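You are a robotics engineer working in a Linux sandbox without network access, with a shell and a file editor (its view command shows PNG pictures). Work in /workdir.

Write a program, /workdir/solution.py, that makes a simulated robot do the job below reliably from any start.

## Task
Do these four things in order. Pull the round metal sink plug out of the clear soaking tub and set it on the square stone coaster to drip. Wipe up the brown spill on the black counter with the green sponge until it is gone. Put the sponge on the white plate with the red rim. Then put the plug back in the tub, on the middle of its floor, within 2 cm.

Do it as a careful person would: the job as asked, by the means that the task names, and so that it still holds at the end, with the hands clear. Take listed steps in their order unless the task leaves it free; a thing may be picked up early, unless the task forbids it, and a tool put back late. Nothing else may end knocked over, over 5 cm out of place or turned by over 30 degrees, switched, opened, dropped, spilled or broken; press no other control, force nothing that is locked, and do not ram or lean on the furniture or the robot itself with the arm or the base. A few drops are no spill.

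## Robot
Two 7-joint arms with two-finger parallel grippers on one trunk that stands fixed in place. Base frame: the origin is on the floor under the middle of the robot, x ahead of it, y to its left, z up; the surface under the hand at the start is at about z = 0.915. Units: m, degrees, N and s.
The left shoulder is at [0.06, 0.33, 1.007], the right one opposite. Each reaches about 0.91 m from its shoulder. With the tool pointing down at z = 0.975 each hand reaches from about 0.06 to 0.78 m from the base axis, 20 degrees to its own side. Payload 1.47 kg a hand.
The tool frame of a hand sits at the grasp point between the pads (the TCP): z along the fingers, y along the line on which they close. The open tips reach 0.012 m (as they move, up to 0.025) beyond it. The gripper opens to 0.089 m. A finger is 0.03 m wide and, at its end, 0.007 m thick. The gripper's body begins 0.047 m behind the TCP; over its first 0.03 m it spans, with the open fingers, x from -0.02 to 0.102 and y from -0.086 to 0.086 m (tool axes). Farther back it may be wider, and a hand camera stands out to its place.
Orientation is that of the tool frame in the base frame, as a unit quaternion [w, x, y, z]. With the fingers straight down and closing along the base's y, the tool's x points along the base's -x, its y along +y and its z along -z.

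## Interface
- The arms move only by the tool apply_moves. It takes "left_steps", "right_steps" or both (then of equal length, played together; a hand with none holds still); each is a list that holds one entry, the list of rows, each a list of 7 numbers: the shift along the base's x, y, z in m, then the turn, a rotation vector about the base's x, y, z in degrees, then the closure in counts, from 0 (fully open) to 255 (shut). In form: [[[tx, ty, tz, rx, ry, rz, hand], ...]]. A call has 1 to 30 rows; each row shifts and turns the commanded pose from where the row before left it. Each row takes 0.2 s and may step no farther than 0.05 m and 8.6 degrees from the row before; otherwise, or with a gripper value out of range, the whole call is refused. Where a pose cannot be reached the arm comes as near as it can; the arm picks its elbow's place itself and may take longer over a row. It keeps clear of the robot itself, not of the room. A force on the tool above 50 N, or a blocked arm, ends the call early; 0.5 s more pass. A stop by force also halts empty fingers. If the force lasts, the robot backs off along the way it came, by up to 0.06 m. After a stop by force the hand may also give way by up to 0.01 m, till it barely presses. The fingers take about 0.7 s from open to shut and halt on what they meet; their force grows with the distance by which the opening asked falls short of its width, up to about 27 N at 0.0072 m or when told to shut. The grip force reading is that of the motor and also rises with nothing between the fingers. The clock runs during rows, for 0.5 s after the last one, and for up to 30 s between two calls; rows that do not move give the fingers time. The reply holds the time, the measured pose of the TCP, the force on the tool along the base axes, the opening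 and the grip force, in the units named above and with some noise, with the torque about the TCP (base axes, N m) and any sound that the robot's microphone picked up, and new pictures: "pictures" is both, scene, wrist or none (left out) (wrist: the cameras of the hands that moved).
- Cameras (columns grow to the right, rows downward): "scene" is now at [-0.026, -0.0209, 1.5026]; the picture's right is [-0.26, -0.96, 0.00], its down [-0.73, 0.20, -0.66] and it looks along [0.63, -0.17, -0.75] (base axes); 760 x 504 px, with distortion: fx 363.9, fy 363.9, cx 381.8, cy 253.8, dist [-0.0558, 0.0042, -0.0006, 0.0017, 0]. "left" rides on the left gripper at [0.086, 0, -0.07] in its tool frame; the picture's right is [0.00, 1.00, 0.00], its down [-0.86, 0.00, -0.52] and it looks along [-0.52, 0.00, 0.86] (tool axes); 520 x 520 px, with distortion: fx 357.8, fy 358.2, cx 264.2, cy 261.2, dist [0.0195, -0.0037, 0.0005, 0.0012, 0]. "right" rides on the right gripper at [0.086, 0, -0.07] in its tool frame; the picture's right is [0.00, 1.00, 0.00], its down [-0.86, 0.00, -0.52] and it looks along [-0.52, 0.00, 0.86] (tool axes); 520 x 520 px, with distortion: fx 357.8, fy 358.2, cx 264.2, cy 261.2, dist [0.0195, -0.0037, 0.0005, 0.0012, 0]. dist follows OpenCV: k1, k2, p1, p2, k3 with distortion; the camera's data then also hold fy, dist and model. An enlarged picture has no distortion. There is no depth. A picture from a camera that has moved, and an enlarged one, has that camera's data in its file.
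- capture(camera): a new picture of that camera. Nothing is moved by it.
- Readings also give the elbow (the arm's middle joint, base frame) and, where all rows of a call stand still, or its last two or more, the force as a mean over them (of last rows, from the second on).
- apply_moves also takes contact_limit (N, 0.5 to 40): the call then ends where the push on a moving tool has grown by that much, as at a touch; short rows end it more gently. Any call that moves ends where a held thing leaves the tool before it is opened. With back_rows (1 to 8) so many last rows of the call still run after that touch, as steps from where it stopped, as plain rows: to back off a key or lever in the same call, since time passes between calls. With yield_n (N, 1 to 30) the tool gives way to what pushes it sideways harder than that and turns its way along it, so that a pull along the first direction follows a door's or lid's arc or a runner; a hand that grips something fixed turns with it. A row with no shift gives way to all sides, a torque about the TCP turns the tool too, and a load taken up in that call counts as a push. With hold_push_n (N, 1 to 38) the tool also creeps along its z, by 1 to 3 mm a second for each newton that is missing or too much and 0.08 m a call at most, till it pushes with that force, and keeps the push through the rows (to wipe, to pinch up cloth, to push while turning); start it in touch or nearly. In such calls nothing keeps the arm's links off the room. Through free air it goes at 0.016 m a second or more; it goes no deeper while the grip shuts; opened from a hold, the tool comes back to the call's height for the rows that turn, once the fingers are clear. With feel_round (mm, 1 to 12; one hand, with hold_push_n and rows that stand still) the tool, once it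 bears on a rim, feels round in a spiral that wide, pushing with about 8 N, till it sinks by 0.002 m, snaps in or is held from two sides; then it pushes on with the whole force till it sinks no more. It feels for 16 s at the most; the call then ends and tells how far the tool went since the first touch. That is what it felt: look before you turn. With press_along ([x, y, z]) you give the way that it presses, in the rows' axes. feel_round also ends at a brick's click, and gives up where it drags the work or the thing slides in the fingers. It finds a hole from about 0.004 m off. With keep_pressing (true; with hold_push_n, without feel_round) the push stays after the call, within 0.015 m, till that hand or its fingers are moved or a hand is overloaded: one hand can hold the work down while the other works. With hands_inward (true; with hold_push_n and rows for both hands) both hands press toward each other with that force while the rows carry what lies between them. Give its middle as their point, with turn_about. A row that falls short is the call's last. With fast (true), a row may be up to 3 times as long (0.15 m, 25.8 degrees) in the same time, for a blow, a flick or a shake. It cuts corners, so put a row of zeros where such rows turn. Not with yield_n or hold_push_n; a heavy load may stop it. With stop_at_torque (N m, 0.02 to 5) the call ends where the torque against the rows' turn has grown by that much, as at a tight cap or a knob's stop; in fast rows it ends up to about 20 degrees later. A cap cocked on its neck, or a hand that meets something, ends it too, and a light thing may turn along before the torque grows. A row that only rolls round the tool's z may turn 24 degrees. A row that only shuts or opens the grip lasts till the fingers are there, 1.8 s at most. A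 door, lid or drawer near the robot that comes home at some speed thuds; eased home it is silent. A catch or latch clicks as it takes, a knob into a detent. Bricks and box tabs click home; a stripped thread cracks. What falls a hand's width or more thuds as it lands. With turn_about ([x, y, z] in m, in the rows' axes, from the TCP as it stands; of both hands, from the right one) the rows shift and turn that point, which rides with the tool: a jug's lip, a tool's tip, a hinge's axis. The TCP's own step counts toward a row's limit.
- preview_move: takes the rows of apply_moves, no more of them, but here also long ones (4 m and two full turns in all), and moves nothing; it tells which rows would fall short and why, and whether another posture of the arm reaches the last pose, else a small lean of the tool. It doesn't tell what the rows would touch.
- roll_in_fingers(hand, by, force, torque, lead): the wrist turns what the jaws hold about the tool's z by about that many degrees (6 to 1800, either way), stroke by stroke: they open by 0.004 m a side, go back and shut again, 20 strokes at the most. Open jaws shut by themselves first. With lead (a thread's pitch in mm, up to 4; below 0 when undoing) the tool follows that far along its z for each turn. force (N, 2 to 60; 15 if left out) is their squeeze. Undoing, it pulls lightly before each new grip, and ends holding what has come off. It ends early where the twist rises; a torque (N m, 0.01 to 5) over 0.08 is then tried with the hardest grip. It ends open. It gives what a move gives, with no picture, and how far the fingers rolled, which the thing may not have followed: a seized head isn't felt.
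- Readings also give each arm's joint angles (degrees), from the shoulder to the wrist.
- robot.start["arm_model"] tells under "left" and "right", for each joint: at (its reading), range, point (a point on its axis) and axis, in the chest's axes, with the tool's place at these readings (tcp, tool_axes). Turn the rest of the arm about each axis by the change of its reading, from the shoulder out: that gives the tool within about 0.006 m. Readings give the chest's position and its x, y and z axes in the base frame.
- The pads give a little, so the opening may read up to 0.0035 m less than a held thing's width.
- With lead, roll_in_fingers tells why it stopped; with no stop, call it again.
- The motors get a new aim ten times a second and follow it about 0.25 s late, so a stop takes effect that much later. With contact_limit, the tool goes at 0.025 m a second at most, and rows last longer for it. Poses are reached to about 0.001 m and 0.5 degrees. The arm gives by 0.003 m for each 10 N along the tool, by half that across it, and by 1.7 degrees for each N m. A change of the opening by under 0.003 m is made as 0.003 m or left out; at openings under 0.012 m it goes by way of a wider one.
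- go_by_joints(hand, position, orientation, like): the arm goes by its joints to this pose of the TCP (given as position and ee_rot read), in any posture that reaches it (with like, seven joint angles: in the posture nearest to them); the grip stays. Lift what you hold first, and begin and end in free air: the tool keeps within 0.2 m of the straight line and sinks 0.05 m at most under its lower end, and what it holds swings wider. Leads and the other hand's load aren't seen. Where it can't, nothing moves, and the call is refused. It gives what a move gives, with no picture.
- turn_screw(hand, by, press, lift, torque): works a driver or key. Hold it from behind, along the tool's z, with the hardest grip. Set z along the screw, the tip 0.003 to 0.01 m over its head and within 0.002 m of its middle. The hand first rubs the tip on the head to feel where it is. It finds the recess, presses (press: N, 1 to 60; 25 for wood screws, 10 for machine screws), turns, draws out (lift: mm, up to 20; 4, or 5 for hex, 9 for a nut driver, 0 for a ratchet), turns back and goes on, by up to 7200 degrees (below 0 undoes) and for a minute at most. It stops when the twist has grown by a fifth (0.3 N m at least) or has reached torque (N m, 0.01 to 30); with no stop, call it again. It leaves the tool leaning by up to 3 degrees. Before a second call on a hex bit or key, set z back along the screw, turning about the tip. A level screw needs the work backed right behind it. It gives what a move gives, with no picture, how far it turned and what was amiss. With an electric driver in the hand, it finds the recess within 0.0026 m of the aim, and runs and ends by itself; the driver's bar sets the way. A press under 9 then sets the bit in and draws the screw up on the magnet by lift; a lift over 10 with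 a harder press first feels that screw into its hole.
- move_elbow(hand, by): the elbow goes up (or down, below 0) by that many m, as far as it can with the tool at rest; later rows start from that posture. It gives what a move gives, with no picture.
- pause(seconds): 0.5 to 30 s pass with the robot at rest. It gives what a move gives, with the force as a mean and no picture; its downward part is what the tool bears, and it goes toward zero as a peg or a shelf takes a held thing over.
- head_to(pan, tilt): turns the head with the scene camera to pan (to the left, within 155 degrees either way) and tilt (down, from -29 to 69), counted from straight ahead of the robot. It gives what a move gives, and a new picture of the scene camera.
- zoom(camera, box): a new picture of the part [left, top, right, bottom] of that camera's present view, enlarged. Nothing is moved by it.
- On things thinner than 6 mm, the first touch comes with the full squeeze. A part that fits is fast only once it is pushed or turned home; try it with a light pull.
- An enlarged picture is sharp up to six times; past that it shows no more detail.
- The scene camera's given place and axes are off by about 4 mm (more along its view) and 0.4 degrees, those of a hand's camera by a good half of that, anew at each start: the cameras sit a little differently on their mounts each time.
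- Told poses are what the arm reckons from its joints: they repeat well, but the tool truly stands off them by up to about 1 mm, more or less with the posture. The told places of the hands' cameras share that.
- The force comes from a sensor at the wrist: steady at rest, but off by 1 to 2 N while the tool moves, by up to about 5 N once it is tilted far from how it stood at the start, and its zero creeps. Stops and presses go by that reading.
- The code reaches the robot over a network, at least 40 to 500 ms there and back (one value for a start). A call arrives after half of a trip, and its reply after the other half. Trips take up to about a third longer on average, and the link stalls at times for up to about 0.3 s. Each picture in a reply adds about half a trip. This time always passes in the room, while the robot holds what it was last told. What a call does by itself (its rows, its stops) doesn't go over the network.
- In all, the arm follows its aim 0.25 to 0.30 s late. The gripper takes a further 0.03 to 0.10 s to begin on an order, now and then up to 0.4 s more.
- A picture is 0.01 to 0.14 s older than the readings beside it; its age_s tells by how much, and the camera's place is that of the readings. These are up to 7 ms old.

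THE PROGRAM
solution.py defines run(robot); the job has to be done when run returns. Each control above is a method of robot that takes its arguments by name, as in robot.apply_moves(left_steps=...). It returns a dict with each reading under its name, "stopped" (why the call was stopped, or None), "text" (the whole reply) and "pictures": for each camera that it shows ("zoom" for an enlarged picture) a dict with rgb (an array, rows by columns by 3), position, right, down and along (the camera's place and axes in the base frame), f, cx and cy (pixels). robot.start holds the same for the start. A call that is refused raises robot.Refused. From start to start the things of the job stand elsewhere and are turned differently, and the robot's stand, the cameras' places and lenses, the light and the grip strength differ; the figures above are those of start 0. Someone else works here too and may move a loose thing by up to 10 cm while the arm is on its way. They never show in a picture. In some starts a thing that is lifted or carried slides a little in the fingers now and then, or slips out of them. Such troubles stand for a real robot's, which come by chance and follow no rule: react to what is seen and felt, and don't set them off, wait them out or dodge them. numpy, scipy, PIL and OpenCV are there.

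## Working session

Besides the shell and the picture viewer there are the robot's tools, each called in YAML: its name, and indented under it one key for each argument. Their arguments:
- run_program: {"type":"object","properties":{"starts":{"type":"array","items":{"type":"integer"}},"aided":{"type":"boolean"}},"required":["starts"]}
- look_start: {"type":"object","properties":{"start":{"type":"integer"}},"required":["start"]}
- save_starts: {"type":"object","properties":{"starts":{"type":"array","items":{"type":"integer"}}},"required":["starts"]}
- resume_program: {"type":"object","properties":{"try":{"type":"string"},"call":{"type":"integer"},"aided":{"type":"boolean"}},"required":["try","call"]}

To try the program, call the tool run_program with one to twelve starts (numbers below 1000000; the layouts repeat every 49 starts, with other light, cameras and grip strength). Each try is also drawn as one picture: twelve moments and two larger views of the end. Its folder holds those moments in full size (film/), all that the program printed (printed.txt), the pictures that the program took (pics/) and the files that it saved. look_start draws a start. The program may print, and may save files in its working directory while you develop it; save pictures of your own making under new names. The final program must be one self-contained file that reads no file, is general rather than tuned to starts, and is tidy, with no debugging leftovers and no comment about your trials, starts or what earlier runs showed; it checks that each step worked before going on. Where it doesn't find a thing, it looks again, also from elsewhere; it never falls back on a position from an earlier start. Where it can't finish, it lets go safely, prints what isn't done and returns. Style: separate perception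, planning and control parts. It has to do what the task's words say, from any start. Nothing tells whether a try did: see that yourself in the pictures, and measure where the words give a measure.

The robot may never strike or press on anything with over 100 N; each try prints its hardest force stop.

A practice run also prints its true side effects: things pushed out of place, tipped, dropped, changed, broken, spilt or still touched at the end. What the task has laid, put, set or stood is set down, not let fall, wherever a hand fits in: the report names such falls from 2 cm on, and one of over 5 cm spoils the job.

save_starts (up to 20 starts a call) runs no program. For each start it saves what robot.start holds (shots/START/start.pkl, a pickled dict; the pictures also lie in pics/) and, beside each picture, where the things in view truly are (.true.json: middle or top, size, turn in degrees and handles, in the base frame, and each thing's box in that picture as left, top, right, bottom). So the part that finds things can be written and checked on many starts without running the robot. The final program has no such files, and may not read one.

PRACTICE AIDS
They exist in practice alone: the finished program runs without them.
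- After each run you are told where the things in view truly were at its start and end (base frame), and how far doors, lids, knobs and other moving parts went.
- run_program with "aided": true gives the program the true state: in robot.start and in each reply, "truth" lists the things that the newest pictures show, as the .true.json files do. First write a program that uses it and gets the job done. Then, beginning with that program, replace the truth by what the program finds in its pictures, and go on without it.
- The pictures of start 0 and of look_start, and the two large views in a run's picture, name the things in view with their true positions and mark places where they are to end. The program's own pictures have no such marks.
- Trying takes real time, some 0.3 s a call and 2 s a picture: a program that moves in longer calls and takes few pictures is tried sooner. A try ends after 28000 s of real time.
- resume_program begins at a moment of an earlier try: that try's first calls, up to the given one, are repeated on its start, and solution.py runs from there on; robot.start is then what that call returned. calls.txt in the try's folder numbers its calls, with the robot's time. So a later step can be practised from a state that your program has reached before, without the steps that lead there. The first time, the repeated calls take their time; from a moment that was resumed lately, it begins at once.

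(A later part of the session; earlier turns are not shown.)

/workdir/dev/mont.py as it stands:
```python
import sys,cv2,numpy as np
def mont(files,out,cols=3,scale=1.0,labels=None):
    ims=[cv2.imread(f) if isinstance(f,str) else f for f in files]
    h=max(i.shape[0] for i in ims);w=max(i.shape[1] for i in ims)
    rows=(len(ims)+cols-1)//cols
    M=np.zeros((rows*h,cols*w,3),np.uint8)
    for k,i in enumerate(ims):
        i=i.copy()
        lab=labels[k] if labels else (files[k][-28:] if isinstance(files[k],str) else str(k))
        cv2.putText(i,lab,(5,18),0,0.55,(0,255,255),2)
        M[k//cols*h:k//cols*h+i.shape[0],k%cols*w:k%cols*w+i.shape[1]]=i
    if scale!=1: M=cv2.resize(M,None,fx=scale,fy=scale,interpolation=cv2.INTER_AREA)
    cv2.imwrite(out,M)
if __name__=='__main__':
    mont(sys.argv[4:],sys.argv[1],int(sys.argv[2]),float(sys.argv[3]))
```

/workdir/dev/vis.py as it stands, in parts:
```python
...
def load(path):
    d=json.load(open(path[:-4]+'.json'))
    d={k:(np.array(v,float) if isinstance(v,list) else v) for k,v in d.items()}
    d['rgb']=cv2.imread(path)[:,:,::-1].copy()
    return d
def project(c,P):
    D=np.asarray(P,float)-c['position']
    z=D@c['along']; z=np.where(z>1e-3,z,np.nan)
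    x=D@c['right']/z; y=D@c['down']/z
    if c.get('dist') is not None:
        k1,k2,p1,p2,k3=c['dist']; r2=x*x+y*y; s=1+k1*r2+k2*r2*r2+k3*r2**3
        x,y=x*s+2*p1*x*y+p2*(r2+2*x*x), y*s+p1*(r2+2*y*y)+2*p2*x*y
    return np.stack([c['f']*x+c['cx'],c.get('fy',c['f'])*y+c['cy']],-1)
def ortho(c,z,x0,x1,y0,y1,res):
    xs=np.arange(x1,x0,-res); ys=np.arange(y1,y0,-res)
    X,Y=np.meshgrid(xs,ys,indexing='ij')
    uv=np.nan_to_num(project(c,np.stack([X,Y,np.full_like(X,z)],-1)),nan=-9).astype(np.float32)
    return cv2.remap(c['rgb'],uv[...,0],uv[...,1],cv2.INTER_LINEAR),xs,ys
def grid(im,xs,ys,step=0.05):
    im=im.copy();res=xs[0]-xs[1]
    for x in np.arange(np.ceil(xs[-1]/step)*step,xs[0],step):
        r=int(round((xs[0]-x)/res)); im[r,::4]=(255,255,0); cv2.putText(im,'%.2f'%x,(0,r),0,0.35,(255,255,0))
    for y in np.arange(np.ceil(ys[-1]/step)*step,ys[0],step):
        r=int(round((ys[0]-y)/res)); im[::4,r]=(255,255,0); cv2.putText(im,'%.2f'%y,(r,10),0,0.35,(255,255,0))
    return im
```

resume_program:
  try: "005_start4"
  call: 59
  aided: true

```text
start 4: the program ran to its end; ended at 208 s after 35 calls; force stops 0; side effects: green sponge is still touched; picture: runs/006_start4/film.png
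truly, at the start (base frame, m): plug middle [0.49, 0.02, 0.932], turned -90.0 degrees; travertine coaster middle [0.263, 0.035, 0.919], turned -175.0 degrees; green sponge middle [0.73, 0.23, 0.93]; side plate middle [0.336, -0.347, 0.925], turned -167.0 degrees; soak tub top [0.49, 0.02, 0.919], turned -90.0 degrees; soaking tub middle [0.49, 0.02, 0.945], turned -90.0 degrees; nut dish middle [0.53, -0.21, 0.938], turned -90.0 degrees; pecan in its shell middle [0.595, -0.385, 0.931], turned -90.0 degrees; pecan in its shell middle [0.595, -0.417, 0.931], turned -83.0 degrees
truly, at the end (base frame, m): plug middle [0.263, 0.035, 0.937], turned -96.0 degrees; travertine coaster middle [0.263, 0.035, 0.919], turned -175.0 degrees; green sponge middle [0.45, 0.448, 0.983]; side plate middle [0.336, -0.347, 0.925], turned -167.0 degrees; soak tub top [0.491, 0.01, 0.919], turned -89.0 degrees; pecan in its shell middle [0.595, -0.545, 0.931], turned -94.0 degrees; pecan in its shell middle [0.595, -0.577, 0.931], turned -94.0 degrees; pecan in its shell middle [0.595, -0.513, 0.931], turned -82.0 degrees; pecan in its shell middle [0.595, -0.609, 0.931], turned -82.0 degrees; pecan in its shell middle [0.595, -0.481, 0.931], turned -92.0 degrees; pecan in its shell middle [0.595, -0.449, 0.931], turned -96.0 degrees; pecan in its shell middle [0.595, -0.417, 0.931], turned -83.0 degrees; pecan in its shell middle [0.595, -0.385, 0.931], turned -90.0 degrees; soaking tub middle [0.491, 0.01, 0.945], turned -89.0 degrees; wooden fruit tray middle [0.65, -0.5, 0.932], turned -90.0 degrees
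 [0.47, 0.359, 1.002], 'corners': [[0.501, 0.312, 1.001], [0.501, 0.405, 1.004], [0.439, 0.405, 1.004], [0.439, 0.312, 1.005]], 'top_z': 1.018}
touch t 160.7 [0.4399, 0.2895, 0.9458] F [-0.1, -0.6, 1.5] T [0.1, 0.01, 0.0] w 0.0416 ff 7.7 q [33.3, -17.2, -25.5, 136.4, -8.6, 59.4, -77.1] stop stopped in row 17 (left hand): the force on the tool changed by as much as was asked; the commanded pose now lies on the row's line, as far along as the tool got
wiped t 166.0 [0.4999, 0.1701, 0.9414] F [0.1, 2.6, 4.9] T [0.04, 0.09, -0.01] w 0.0421 ff 8.3 q [37.2, 1.1, -17.3, 120.1, 0.2, 58.6, -70.4] stop None
up t 167.6 [0.4994, 0.1697, 0.9787] F [0.2, -0.4, 0.1] T [0.05, 0.04, 0.0] w 0.0416 ff 7.6 q [36.9, -0.7, -16.9, 115.7, -0.1, 65.1, -70.2] stop None
{'name': 'green sponge', 'centre': [0.47, 0.36, 1.002], 'corners': [[0.501, 0.313, 1.0], [0.5, 0.406, 1.003], [0.439, 0.406, 1.003], [0.439, 0.313, 1.004]], 'top_z': 1.018}
touch t 178.6 [0.4403, 0.2897, 0.9454] F [0.2, -0.1, 1.6] T [0.02, 0.05, 0.0] w 0.0416 ff 7.6 q [28.9, -16.5, -21.6, 136.4, -6.7, 59.1, -78.2] stop stopped in row 18 (left hand): the force on the tool changed by as much as was asked; the commanded pose now lies on the row's line, as far along as the tool got
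wiped t 183.9 [0.5009, 0.1705, 0.9414] F [0.0, 2.2, 4.9] T [0.07, 0.06, -0.01] w 0.0421 ff 8.1 q [33.2, 1.5, -13.3, 119.6, 0.2, 59.0, -70.1] stop None
up t 185.5 [0.5001, 0.1701, 0.9782] F [0.0, -0.4, 0.2] T [0.05, 0.0, 0.01] w 0.0416 ff 7.3 q [33.0, -0.6, -12.9, 115.7, -0.2, 65.0, -69.7] stop None
{'name': 'green sponge', 'centre': [0.471, 0.359, 1.003], 'corners': [[0.502, 0.313, 1.002], [0.501, 0.406, 1.005], [0.439, 0.405, 1.005], [0.439, 0.312, 1.006]], 'top_z': 1.019}
touch t 196.6 [0.4402, 0.2897, 0.9452] F [0.2, -0.6, 1.7] T [0.11, 0.04, 0.0] w 0.0416 ff 8.1 q [23.5, -15.9, -16.3, 136.5, -5.5, 58.9, -79.1] stop stopped in row 19 (left hand): the force on the tool changed by as much as was asked; the commanded pose now lies on the row's line, as far along as the tool got
wiped t 201.9 [0.5013, 0.171, 0.9409] F [-0.7, 2.5, 5.6] T [0.08, 0.02, 0.0] w 0.0421 ff 8.2 q [28.1, 1.4, -8.2, 119.7, -0.2, 58.8, -69.6] stop None
up t 203.4 [0.5002, 0.1704, 0.9776] F [0.1, -0.3, 0.0] T [0.04, 0.01, 0.0] w 0.0416 ff 7.8 q [27.8, -0.4, -8.0, 115.5, 0.3, 65.2, -70.7] stop None
{'name': 'green sponge', 'centre': [0.47, 0.359, 1.003], 'corners': [[0.502, 0.313, 1.002], [0.501, 0.406, 1.005], [0.439, 0.405, 1.005], [0.439, 0.312, 1.006]], 'top_z': 1.019}
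```

```bash
cd /workdir; P=runs/006_start4/pics;  python3 dev/mont.py dev/m1.png 3 0.8 runs/005_start4/pics/078_zoom.png $(ls $P/*zoom.png | tail -n 5)  $(ls $P/*left.png | tail -n 5 | head -3)
```

```text
(no output)
```

View /workdir/dev/m1.png

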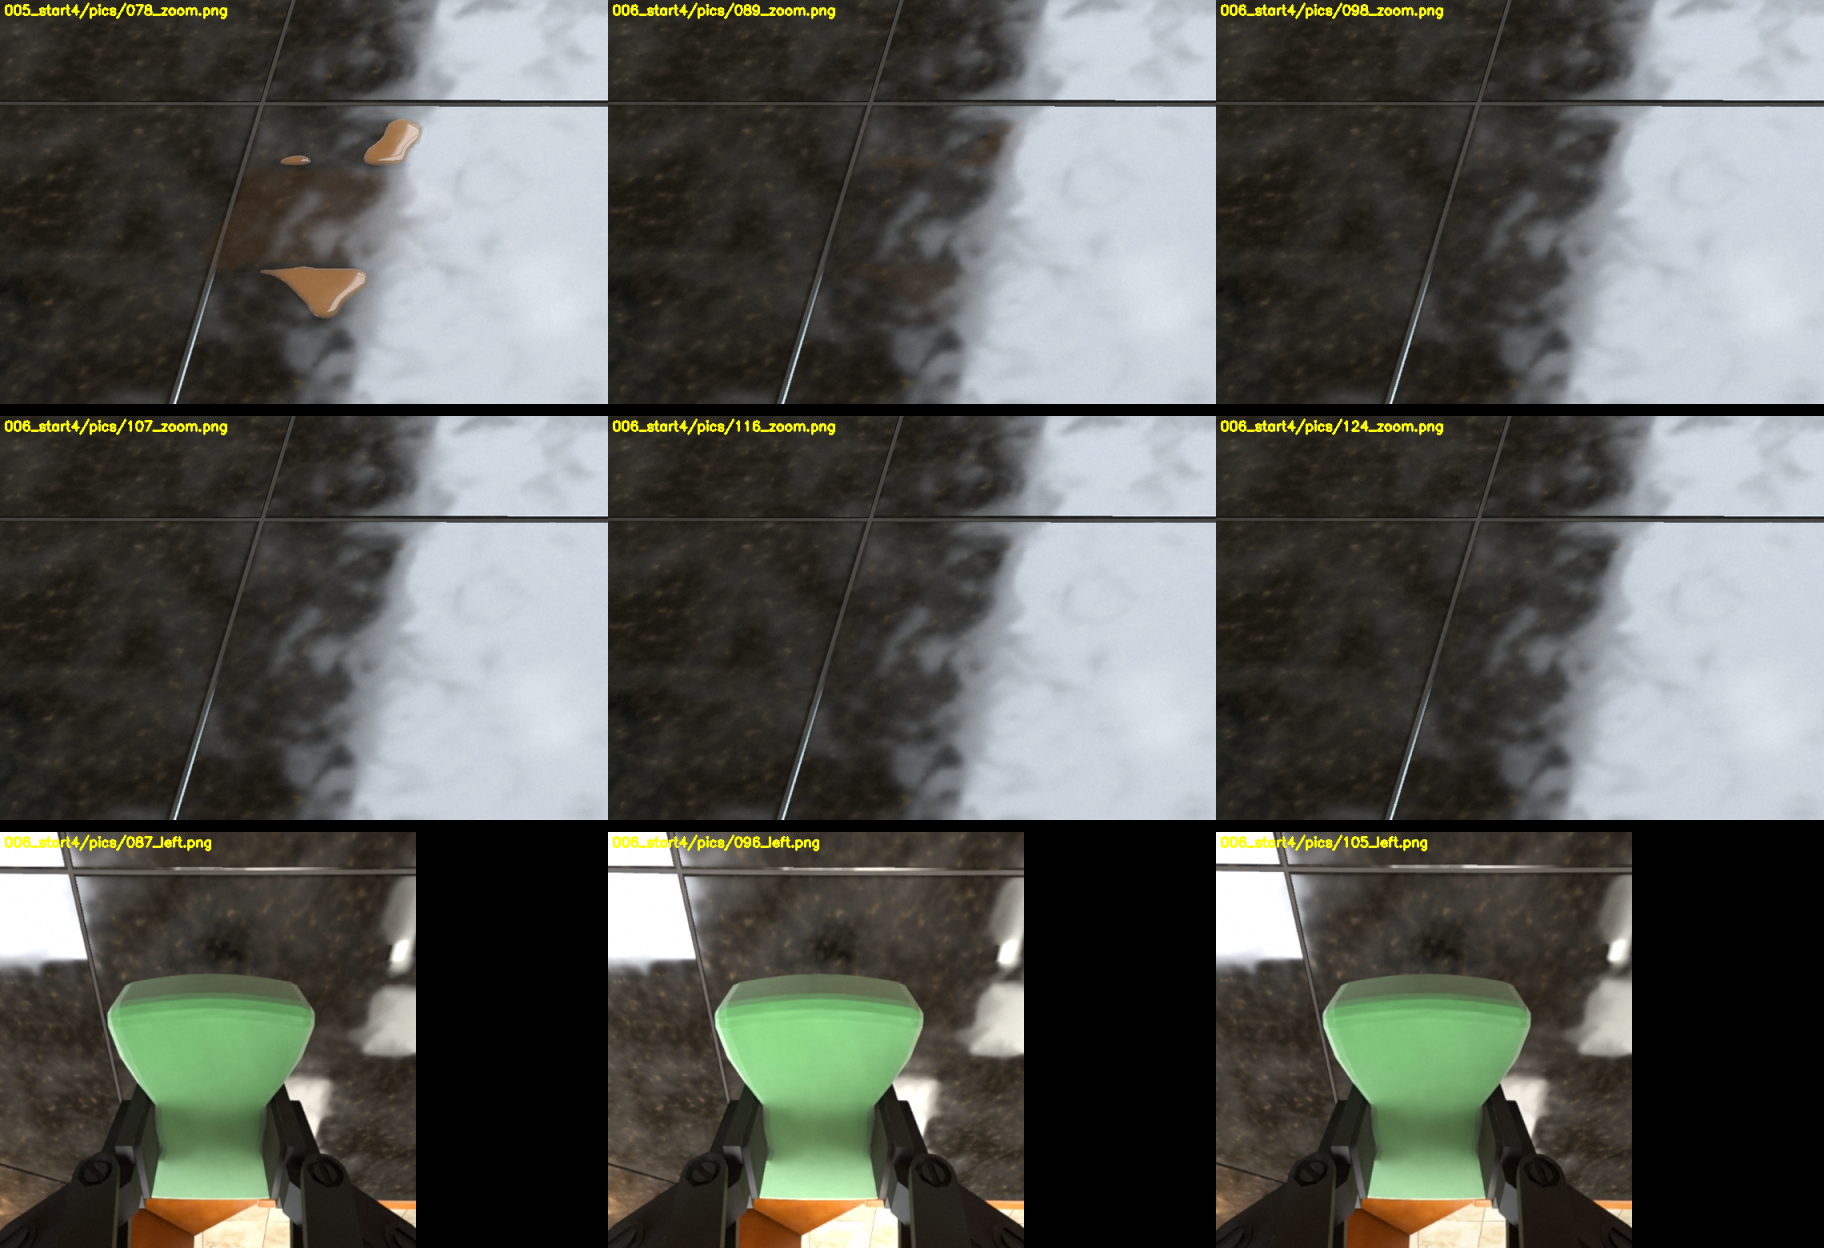

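```bash
cd /workdir/dev; python3 -c "
from vis import *
from mont import mont
import glob
fs=['../runs/005_start4/pics/078_zoom.png']+sorted(glob.glob('../runs/006_start4/pics/*zoom.png'))[-5:]
O=[]
for f in fs:
    im,xs,ys=ortho(load(f),0.915,0.37,0.57,0.10,0.36,0.0005)
    O.append(cv2.GaussianBlur(im.astype(np.float32),(0,0),3))
out=[]
for o in O:
    d=(o[...,0]-o[...,2])-(O[-1][...,0]-O[-1][...,2])
    print(d[60:-60,60:-60].max())
    out.append(grid(cv2.cvtColor(np.clip(d*12+40,0,255).astype(np.uint8),cv2.COLOR_GRAY2BGR),xs,ys))
o=O[-1];out[-1]=cv2.cvtColor(np.clip((o[...,0]-o[...,2])*12+40,0,255).astype(np.uint8),cv2.COLOR_GRAY2BGR)
mont(out,'m1.png',3,0.8)
"
```

```text
86.06653
16.770142
2.9416847
0.86398315
0.8882904
0.0
```

View /workdir/dev/m1.png

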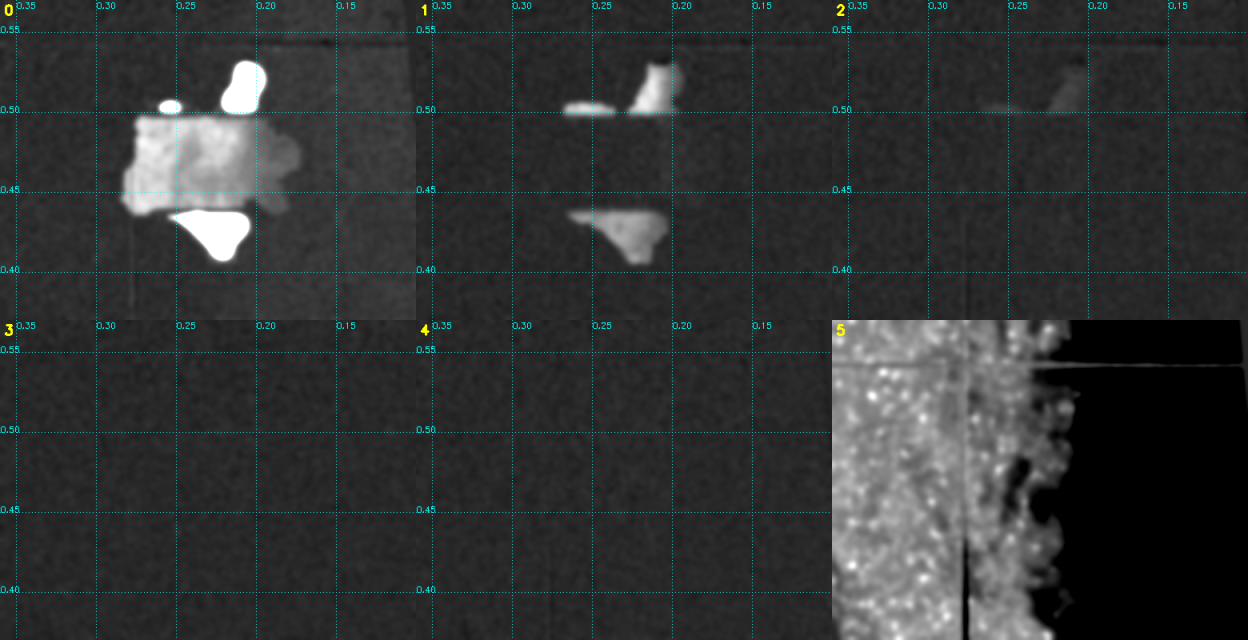

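```bash
cd /workdir/dev; cat > col.py <<'E'
from vis import *
import os,pickle
def things(s):
    th={}
    for c in ['scene','left','right']:
        for t in json.load(open(f'../shots/{s}/pics/000_{c}.true.json'))['things']: th.setdefault(t['name'],t)
    return th
def samp(c,P):
    uv=project(c,np.array(P))
    if not(np.isfinite(uv).all() and 4<uv[0]<c['rgb'].shape[1]-4 and 4<uv[1]<c['rgb'].shape[0]-4): return None
    u,v=uv.round().astype(int); return np.median(c['rgb'][v-2:v+3,u-2:u+3].reshape(-1,3),0).astype(int)
def f(a): return '     -     ' if a is None else '%3d,%3d,%3d'%tuple(a)
if __name__=='__main__':
  print('      coaster    | plate       | sponge      | spill       | counter     | wood        | water')
  for s in range(0,30):
    th=things(s); sp=np.array(th['green sponge']['centre']); co=np.array(th['travertine coaster']['centre']); pl=np.array(th['side plate']['centre']); pg=np.array(th['plug']['centre'])
    stc=sp+[-0.26,0,-0.015]
    a=np.radians(th['travertine coaster']['yaw']); R=np.array([[np.cos(a),np.sin(a)],[-np.sin(a),np.cos(a)]])
    d=np.abs(R@(stc-co)[:2])-0.048; gap=np.linalg.norm(np.maximum(d,0))
    d=np.abs((stc-pg)[:2])-[0.055,0.07]; gap2=np.linalg.norm(np.maximum(d,0))
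    c=load(f'../shots/{s}/pics/000_scene.png')
    print('%2d'%s,' | '.join(f(samp(c,P)) for P in [co+[0,0,.005],pl,sp+[0,0,.015],stc+[0,0.02,0],stc+[0,0.12,0],[sp[0]-0.503,0.0 if abs(co[1])>0.08 else 0.2,0.915],pg+[0,0.05,0.005]]),'gap co %.3f tub %.3f edge %.3f'%(gap,gap2,co[0]-(sp[0]-0.51)))
E
python3 col.py
```

```text
      coaster    | plate       | sponge      | spill       | counter     | wood        | water
 0 219,172,137 | 255,242,223 | 132,174,123 | 179,112, 63 |  44, 36, 29 | 168, 87, 46 |  34, 47, 82 gap co 0.114 tub 0.216 edge 0.174
 1 201,163,126 | 239,230,210 | 117,165,112 | 160,106, 57 |  35, 30, 23 | 167, 94, 39 |  43, 52, 81 gap co 0.125 tub 0.211 edge 0.173
 2 225,186,150 | 248,237,219 | 139,189,138 | 177,119, 71 |  39, 34, 27 | 187,122, 95 |  26, 35, 63 gap co 0.108 tub 0.160 edge 0.178
 3 177,144,106 | 192,185,163 | 103,142, 96 | 136, 89, 46 |  25, 22, 16 | 128, 73, 43 |  23, 34, 59 gap co 0.141 tub 0.189 edge 0.053
 4 230,199,158 | 228,222,203 | 115,106, 98 | 185,129, 73 |  40, 36, 28 | 198,122, 63 | 140,151,173 gap co 0.217 tub 0.140 edge 0.043
 5 206,163,109 | 221,201,156 |  29, 25, 17 | 160,102, 47 |  30, 25, 18 | 171, 97, 43 | 126,125,120 gap co 0.215 tub 0.203 edge 0.121
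 6 213,169,122 | 222,201,168 | 116,153, 94 | 170,116, 67 |  34, 28, 20 | 167, 90, 34 | 128,125,131 gap co 0.177 tub 0.163 edge 0.214
 7 211,166,122 | 229,209,179 | 113,151, 99 | 158,100, 52 |  28, 24, 16 | 155, 84, 42 | 100,102,115 gap co 0.176 tub 0.140 edge 0.074
 8 224,176,130 | 248,233,204 | 126,170,111 | 179,114, 59 |  36, 29, 20 | 163, 89, 49 |  35, 46, 76 gap co 0.141 tub 0.223 edge 0.102
 9 207,168,127 | 221,210,188 | 121,170,119 | 167,112, 62 |  32, 28, 21 | 104, 83, 58 | 107,113,137 gap co 0.332 tub 0.140 edge 0.094
10 255,229,179 | 255,255,253 | 165,225,154 | 209,142, 78 |  43, 37, 28 | 191,111, 64 |  40, 61, 96 gap co 0.096 tub 0.211 edge 0.161
11 204,159,110 | 241,220,187 | 123,168,109 | 174,112, 59 |  31, 26, 19 | 174, 98, 53 | 116,119,131 gap co 0.265 tub 0.140 edge 0.050
12 210,170,126 | 223,208,178 | 113,156,102 | 159,105, 57 |  33, 28, 21 | 155, 89, 51 | 119,121,133 gap co 0.129 tub 0.140 edge 0.104
13 211,160,113 | 224,196,161 | 122,155, 98 | 168,107, 58 |  32, 25, 17 | 174, 94, 43 | 126,119,123 gap co 0.240 tub 0.140 edge 0.069
14 201,164,127 | 223,208,182 | 118,160,109 | 148, 97, 52 |  30, 26, 18 | 145, 90, 60 | 131,132,146 gap co 0.168 tub 0.140 edge 0.070
15 247,196,144 | 255,253,220 | 134,179,118 | 182,117, 62 |  44, 37, 30 | 174,102, 59 | 140,142,153 gap co 0.119 tub 0.140 edge 0.070
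16 252,209,166 | 255,255,247 | 141,191,139 | 187,125, 71 |  50, 43, 38 | 187,113, 76 |  36, 50, 92 gap co 0.179 tub 0.190 edge 0.049
17 232,192,152 | 236,223,199 | 131,174,122 | 175,115, 63 |  34, 30, 24 | 190,111, 57 | 140,143,160 gap co 0.174 tub 0.107 edge 0.159
18 202,164,121 | 225,215,188 | 109,150, 98 | 152,100, 54 |  32, 29, 21 | 149, 87, 44 |  79, 80, 87 gap co 0.097 tub 0.171 edge 0.123
19 250,209,163 | 255,254,227 | 132,185,126 | 192,128, 70 |  37, 31, 24 | 180,101, 51 |  32, 47, 83 gap co 0.114 tub 0.230 edge 0.135
20 200,164,134 | 222,211,195 | 115,158,116 | 160,113, 78 |  33, 27, 24 | 171,112, 73 | 121,126,150 gap co 0.086 tub 0.140 edge 0.134
21 220,177,126 | 244,236,198 | 135,182,112 | 176,115, 56 |  34, 29, 19 | 166, 97, 50 | 151,155,160 gap co 0.119 tub 0.164 edge 0.255
22 248,200,150 | 255,237,205 | 147,189,128 | 189,121, 64 |  42, 35, 27 | 215,155,125 | 156,154,162 gap co 0.130 tub 0.140 edge 0.112
23 216,187,154 | 233,232,219 |  10, 10,  9 | 163,113, 65 |  33, 30, 24 | 171,108, 57 |  57, 71, 97 gap co 0.160 tub 0.235 edge 0.151
24 206,168,127 | 207,193,169 | 106,149, 99 | 146, 95, 51 |  28, 23, 18 | 144, 77, 36 | 109,113,125 gap co 0.076 tub 0.178 edge 0.191
25 223,178,134 | 238,227,203 | 130,183,127 | 189,130, 77 |  40, 34, 26 | 183,109, 63 | 129,136,156 gap co 0.122 tub 0.186 edge 0.062
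26 189,155,118 | 194,183,162 | 108,151,104 | 141, 93, 49 |  27, 24, 17 | 149, 97, 71 | 105,110,125 gap co 0.171 tub 0.140 edge 0.049
27 197,160,125 | 219,208,190 | 112,160,111 | 151,100, 55 |  29, 24, 17 | 142, 80, 43 | 119,125,149 gap co 0.142 tub 0.109 edge 0.056
28 211,164,125 | 236,216,190 | 114,155,104 | 163,104, 56 |  33, 27, 20 | 103, 49,  9 | 119,118,137 gap co 0.168 tub 0.140 edge 0.105
29 225,175,124 | 248,225,188 | 126,162,104 | 164,103, 51 |  39, 32, 26 | 177,108, 70 | 123,121,124 gap co 0.147 tub 0.140 edge 0.110
```

```bash
cd /workdir/dev; cat > kin.py <<'E'
import pickle,numpy as np
from scipy.spatial.transform import Rotation as Rot
st=pickle.load(open('../shots/0/start.pkl','rb'))
def fk(h,q):
    m=st['arm_model'][h]; R=np.eye(3); t=np.zeros(3); pts=[]
    for a,p,ax,v in zip(m['at'],m['point'],m['axis'],q):
        p=np.array(p);ax=np.array(ax)/np.linalg.norm(ax); pts.append(R@p+t)
        Q=Rot.from_rotvec(ax*np.radians(v-a)).as_matrix()
        t=t+R@(p-Q@p); R=R@Q
    return np.array(pts)+[0,0,1.007],R@np.array(m['tcp'])+t+[0,0,1.007],R@np.array(m['tool_axes']).T
if __name__=='__main__':
    for q4 in [-3,5,10,15,20,25,30,35,40,50,90,130,150,160,170,181]:
        P,t,R=fk('left',[0,0,0,q4,0,90,0]); print(q4,round(np.linalg.norm(P[4]-P[0]),4),end='; ')
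    print();v=t-P[5];print(v@R[:,2],np.linalg.norm(v-(v@R[:,2])*R[:,2]))
    def span(p,lean):
        S=np.array([0.06,0.33,1.007]);p=np.array(p);h=(p-S)[:2];h/=np.linalg.norm(h)
        z=np.array([*(h*np.sin(np.radians(lean))),-np.cos(np.radians(lean))])
        v=p-S-0.2468*z;a=v@z;return np.hypot(a,np.linalg.norm(v-a*z)-0.076)
    for p in [(0.83,0.18,0.948),(0.83,0.23,0.948),(0.83,0.23,0.98),(0.78,0.23,0.948),(0.78,0.23,0.98),(0.73,0.18,0.98),(0.714,0.02,0.955),(0.714,0.02,1.03),(0.655,0.02,1.03),(0.655,0.02,1.07),(0.294,-0.391,0.955),(0.294,-0.391,0.99)]:
        print(p,[round(span(p,l),3) for l in (0,5,10,15,20,25,30)])
E
python3 kin.py; python3 -c "
from mont import mont
mont(['../shots/15/pics/000_scene.png','../shots/10/pics/000_scene.png'],'m1.png',2,1)"
```

```text
-3 0.6324; 5 0.641; 10 0.6447; 15 0.6473; 20 0.6486; 25 0.6487; 30 0.6476; 35 0.6452; 40 0.6417; 50 0.6309; 90 0.5416; 130 0.3879; 150 0.293; 160 0.2425; 170 0.1908; 181 0.134; 
0.2468167500000001 0.07603130015204813
(0.83, 0.18, 0.948) [np.float64(0.733), np.float64(0.71), np.float64(0.688), np.float64(0.667), np.float64(0.646), np.float64(0.626), np.float64(0.607)]
(0.83, 0.23, 0.948) [np.float64(0.725), np.float64(0.703), np.float64(0.681), np.float64(0.659), np.float64(0.638), np.float64(0.618), np.float64(0.599)]
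(0.83, 0.23, 0.98) [np.float64(0.734), np.float64(0.712), np.float64(0.689), np.float64(0.667), np.float64(0.646), np.float64(0.625), np.float64(0.606)]
(0.78, 0.23, 0.948) [np.float64(0.677), np.float64(0.655), np.float64(0.633), np.float64(0.611), np.float64(0.59), np.float64(0.569), np.float64(0.55)]
(0.78, 0.23, 0.98) [np.float64(0.687), np.float64(0.664), np.float64(0.642), np.float64(0.62), np.float64(0.598), np.float64(0.578), np.float64(0.558)]
(0.73, 0.18, 0.98) [np.float64(0.649), np.float64(0.626), np.float64(0.604), np.float64(0.582), np.float64(0.56), np.float64(0.539), np.float64(0.519)]
(0.714, 0.02, 0.955) [np.float64(0.676), np.float64(0.654), np.float64(0.632), np.float64(0.61), np.float64(0.588), np.float64(0.568), np.float64(0.549)]
(0.714, 0.02, 1.03) [np.float64(0.702), np.float64(0.679), np.float64(0.657), np.float64(0.634), np.float64(0.612), np.float64(0.591), np.float64(0.57)]
(0.655, 0.02, 1.03) [np.float64(0.653), np.float64(0.631), np.float64(0.608), np.float64(0.586), np.float64(0.564), np.float64(0.542), np.float64(0.521)]
(0.655, 0.02, 1.07) [np.float64(0.671), np.float64(0.648), np.float64(0.626), np.float64(0.603), np.float64(0.581), np.float64(0.559), np.float64(0.538)]
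(0.294, -0.391, 0.955) [np.float64(0.709), np.float64(0.687), np.float64(0.665), np.float64(0.643), np.float64(0.622), np.float64(0.601), np.float64(0.582)]
(0.294, -0.391, 0.99) [np.float64(0.72), np.float64(0.697), np.float64(0.675), np.float64(0.653), np.float64(0.631), np.float64(0.61), np.float64(0.591)]
```

View /workdir/dev/m1.png

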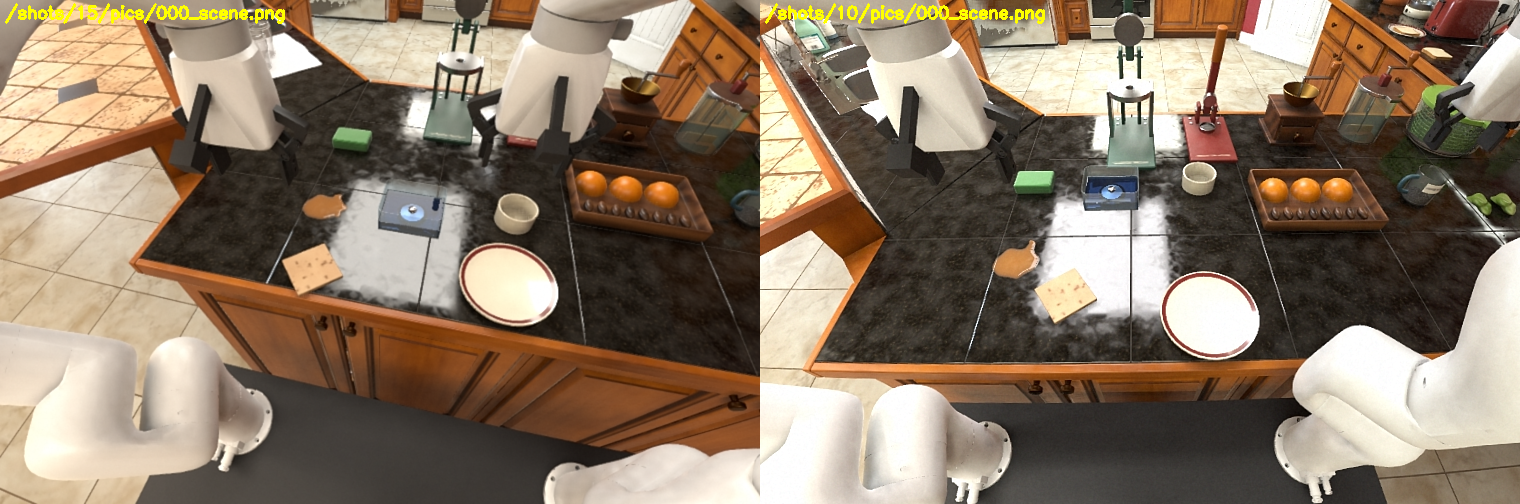

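```bash
cd /workdir/dev; cat > meas.py <<'E'
from vis import *
from mont import mont
out=[]
R3='../runs/003_start4/pics/'
for z in [0.922,0.938,0.975]:
  for f in ['007_left','011_left','013_left','005_zoom']:
    im,xs,ys=ortho(load(R3+f+'.png'),z,0.41,0.57,-0.07,0.11,0.0004)
    out.append(grid(im,xs,ys,0.02)[:,:,::-1])
mont(out,'m1.png',4,1,labels=['']*12)
E
python3 meas.py
cat > meas2.py <<'E'
from vis import *
from scipy.optimize import minimize
R3='../runs/003_start4/pics/';R4='../runs/004_start4/pics/'
def fit(f,z,c0,r0):
    res=0.0003
    im,xs,ys=ortho(load(f),z,c0[0]-.06,c0[0]+.06,c0[1]-.06,c0[1]+.06,res)
    L=cv2.GaussianBlur(np.log(im.astype(np.float32)+20),(0,0),1.5)
    gx=cv2.Sobel(L,-1,0,1)/8;gy=cv2.Sobel(L,-1,1,0)/8
    a=(gx*gx).sum(2);b=(gy*gy).sum(2);c=(gx*gy).sum(2);n=a+b+0.02**2
    Ec=(a-b)/n;Es=2*c/n;best=(-9,)
    for r in np.arange(r0-.002,r0+.002,res):
        k=int(r/res)+3;Kc=np.zeros((2*k+1,2*k+1),np.float32);Ks=Kc.copy();ph=np.linspace(0,2*np.pi,360,endpoint=False)
        i=(k+r/res*np.cos(ph)).round().astype(int);j=(k+r/res*np.sin(ph)).round().astype(int)
        np.add.at(Kc,(i,j),np.cos(2*ph)/360);np.add.at(Ks,(i,j),np.sin(2*ph)/360)
        S=cv2.filter2D(Ec,-1,Kc)+cv2.filter2D(Es,-1,Ks);S[:150]=S[-150:]=-1;S[:,:150]=S[:,-150:]=-1;i,j=np.unravel_index(S.argmax(),S.shape)
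        if S[i,j]>best[0]:best=(S[i,j],xs[i]-c0[0],ys[j]-c0[1],r)
    return '%.2f d(%.1f %.1f) r%.1f'%(best[0],best[1]*1e3,best[2]*1e3,best[3]*1e3)
for f,c0,z0 in [(R3+'008_zoom.png',(.49,.02),.919),(R3+'011_left.png',(.49,.02),.919),(R3+'013_left.png',(.49,.02),.919),(R3+'005_zoom.png',(.49,.02),.919),(R4+'050_zoom.png',(.263,.035),.924),(R4+'052_zoom.png',(.263,.035),.924)]:
    print(f[-12:],fit(f,z0+.002,c0,.034),'|',fit(f,z0+.008,c0,.0265),'|',fit(f,z0+.022,c0,.0104))
E
python3 meas2.py
```

```text
008_zoom.png 0.70 d(1.8 -4.8) r32.0 | 0.95 d(1.5 -1.2) r27.5 | 0.87 d(0.9 -0.9) r9.6
011_left.png 0.91 d(0.0 1.5) r34.4 | 0.69 d(-0.6 0.3) r27.8 | 0.78 d(0.0 -2.4) r10.5
013_left.png 0.83 d(-0.6 -0.3) r34.4 | 0.75 d(-1.5 -0.3) r27.8 | 0.84 d(0.9 -0.3) r10.5
005_zoom.png 0.41 d(-2.1 1.8) r35.3 | 0.96 d(0.9 2.1) r27.2 | 0.90 d(-2.7 1.8) r10.5
050_zoom.png 0.92 d(-0.6 -0.6) r33.8 | 0.94 d(0.6 -0.6) r26.9 | 0.83 d(0.9 -0.6) r10.5
052_zoom.png 0.91 d(-1.2 1.5) r33.5 | 0.92 d(-2.1 1.2) r27.2 | 0.87 d(-3.0 1.2) r10.8
```

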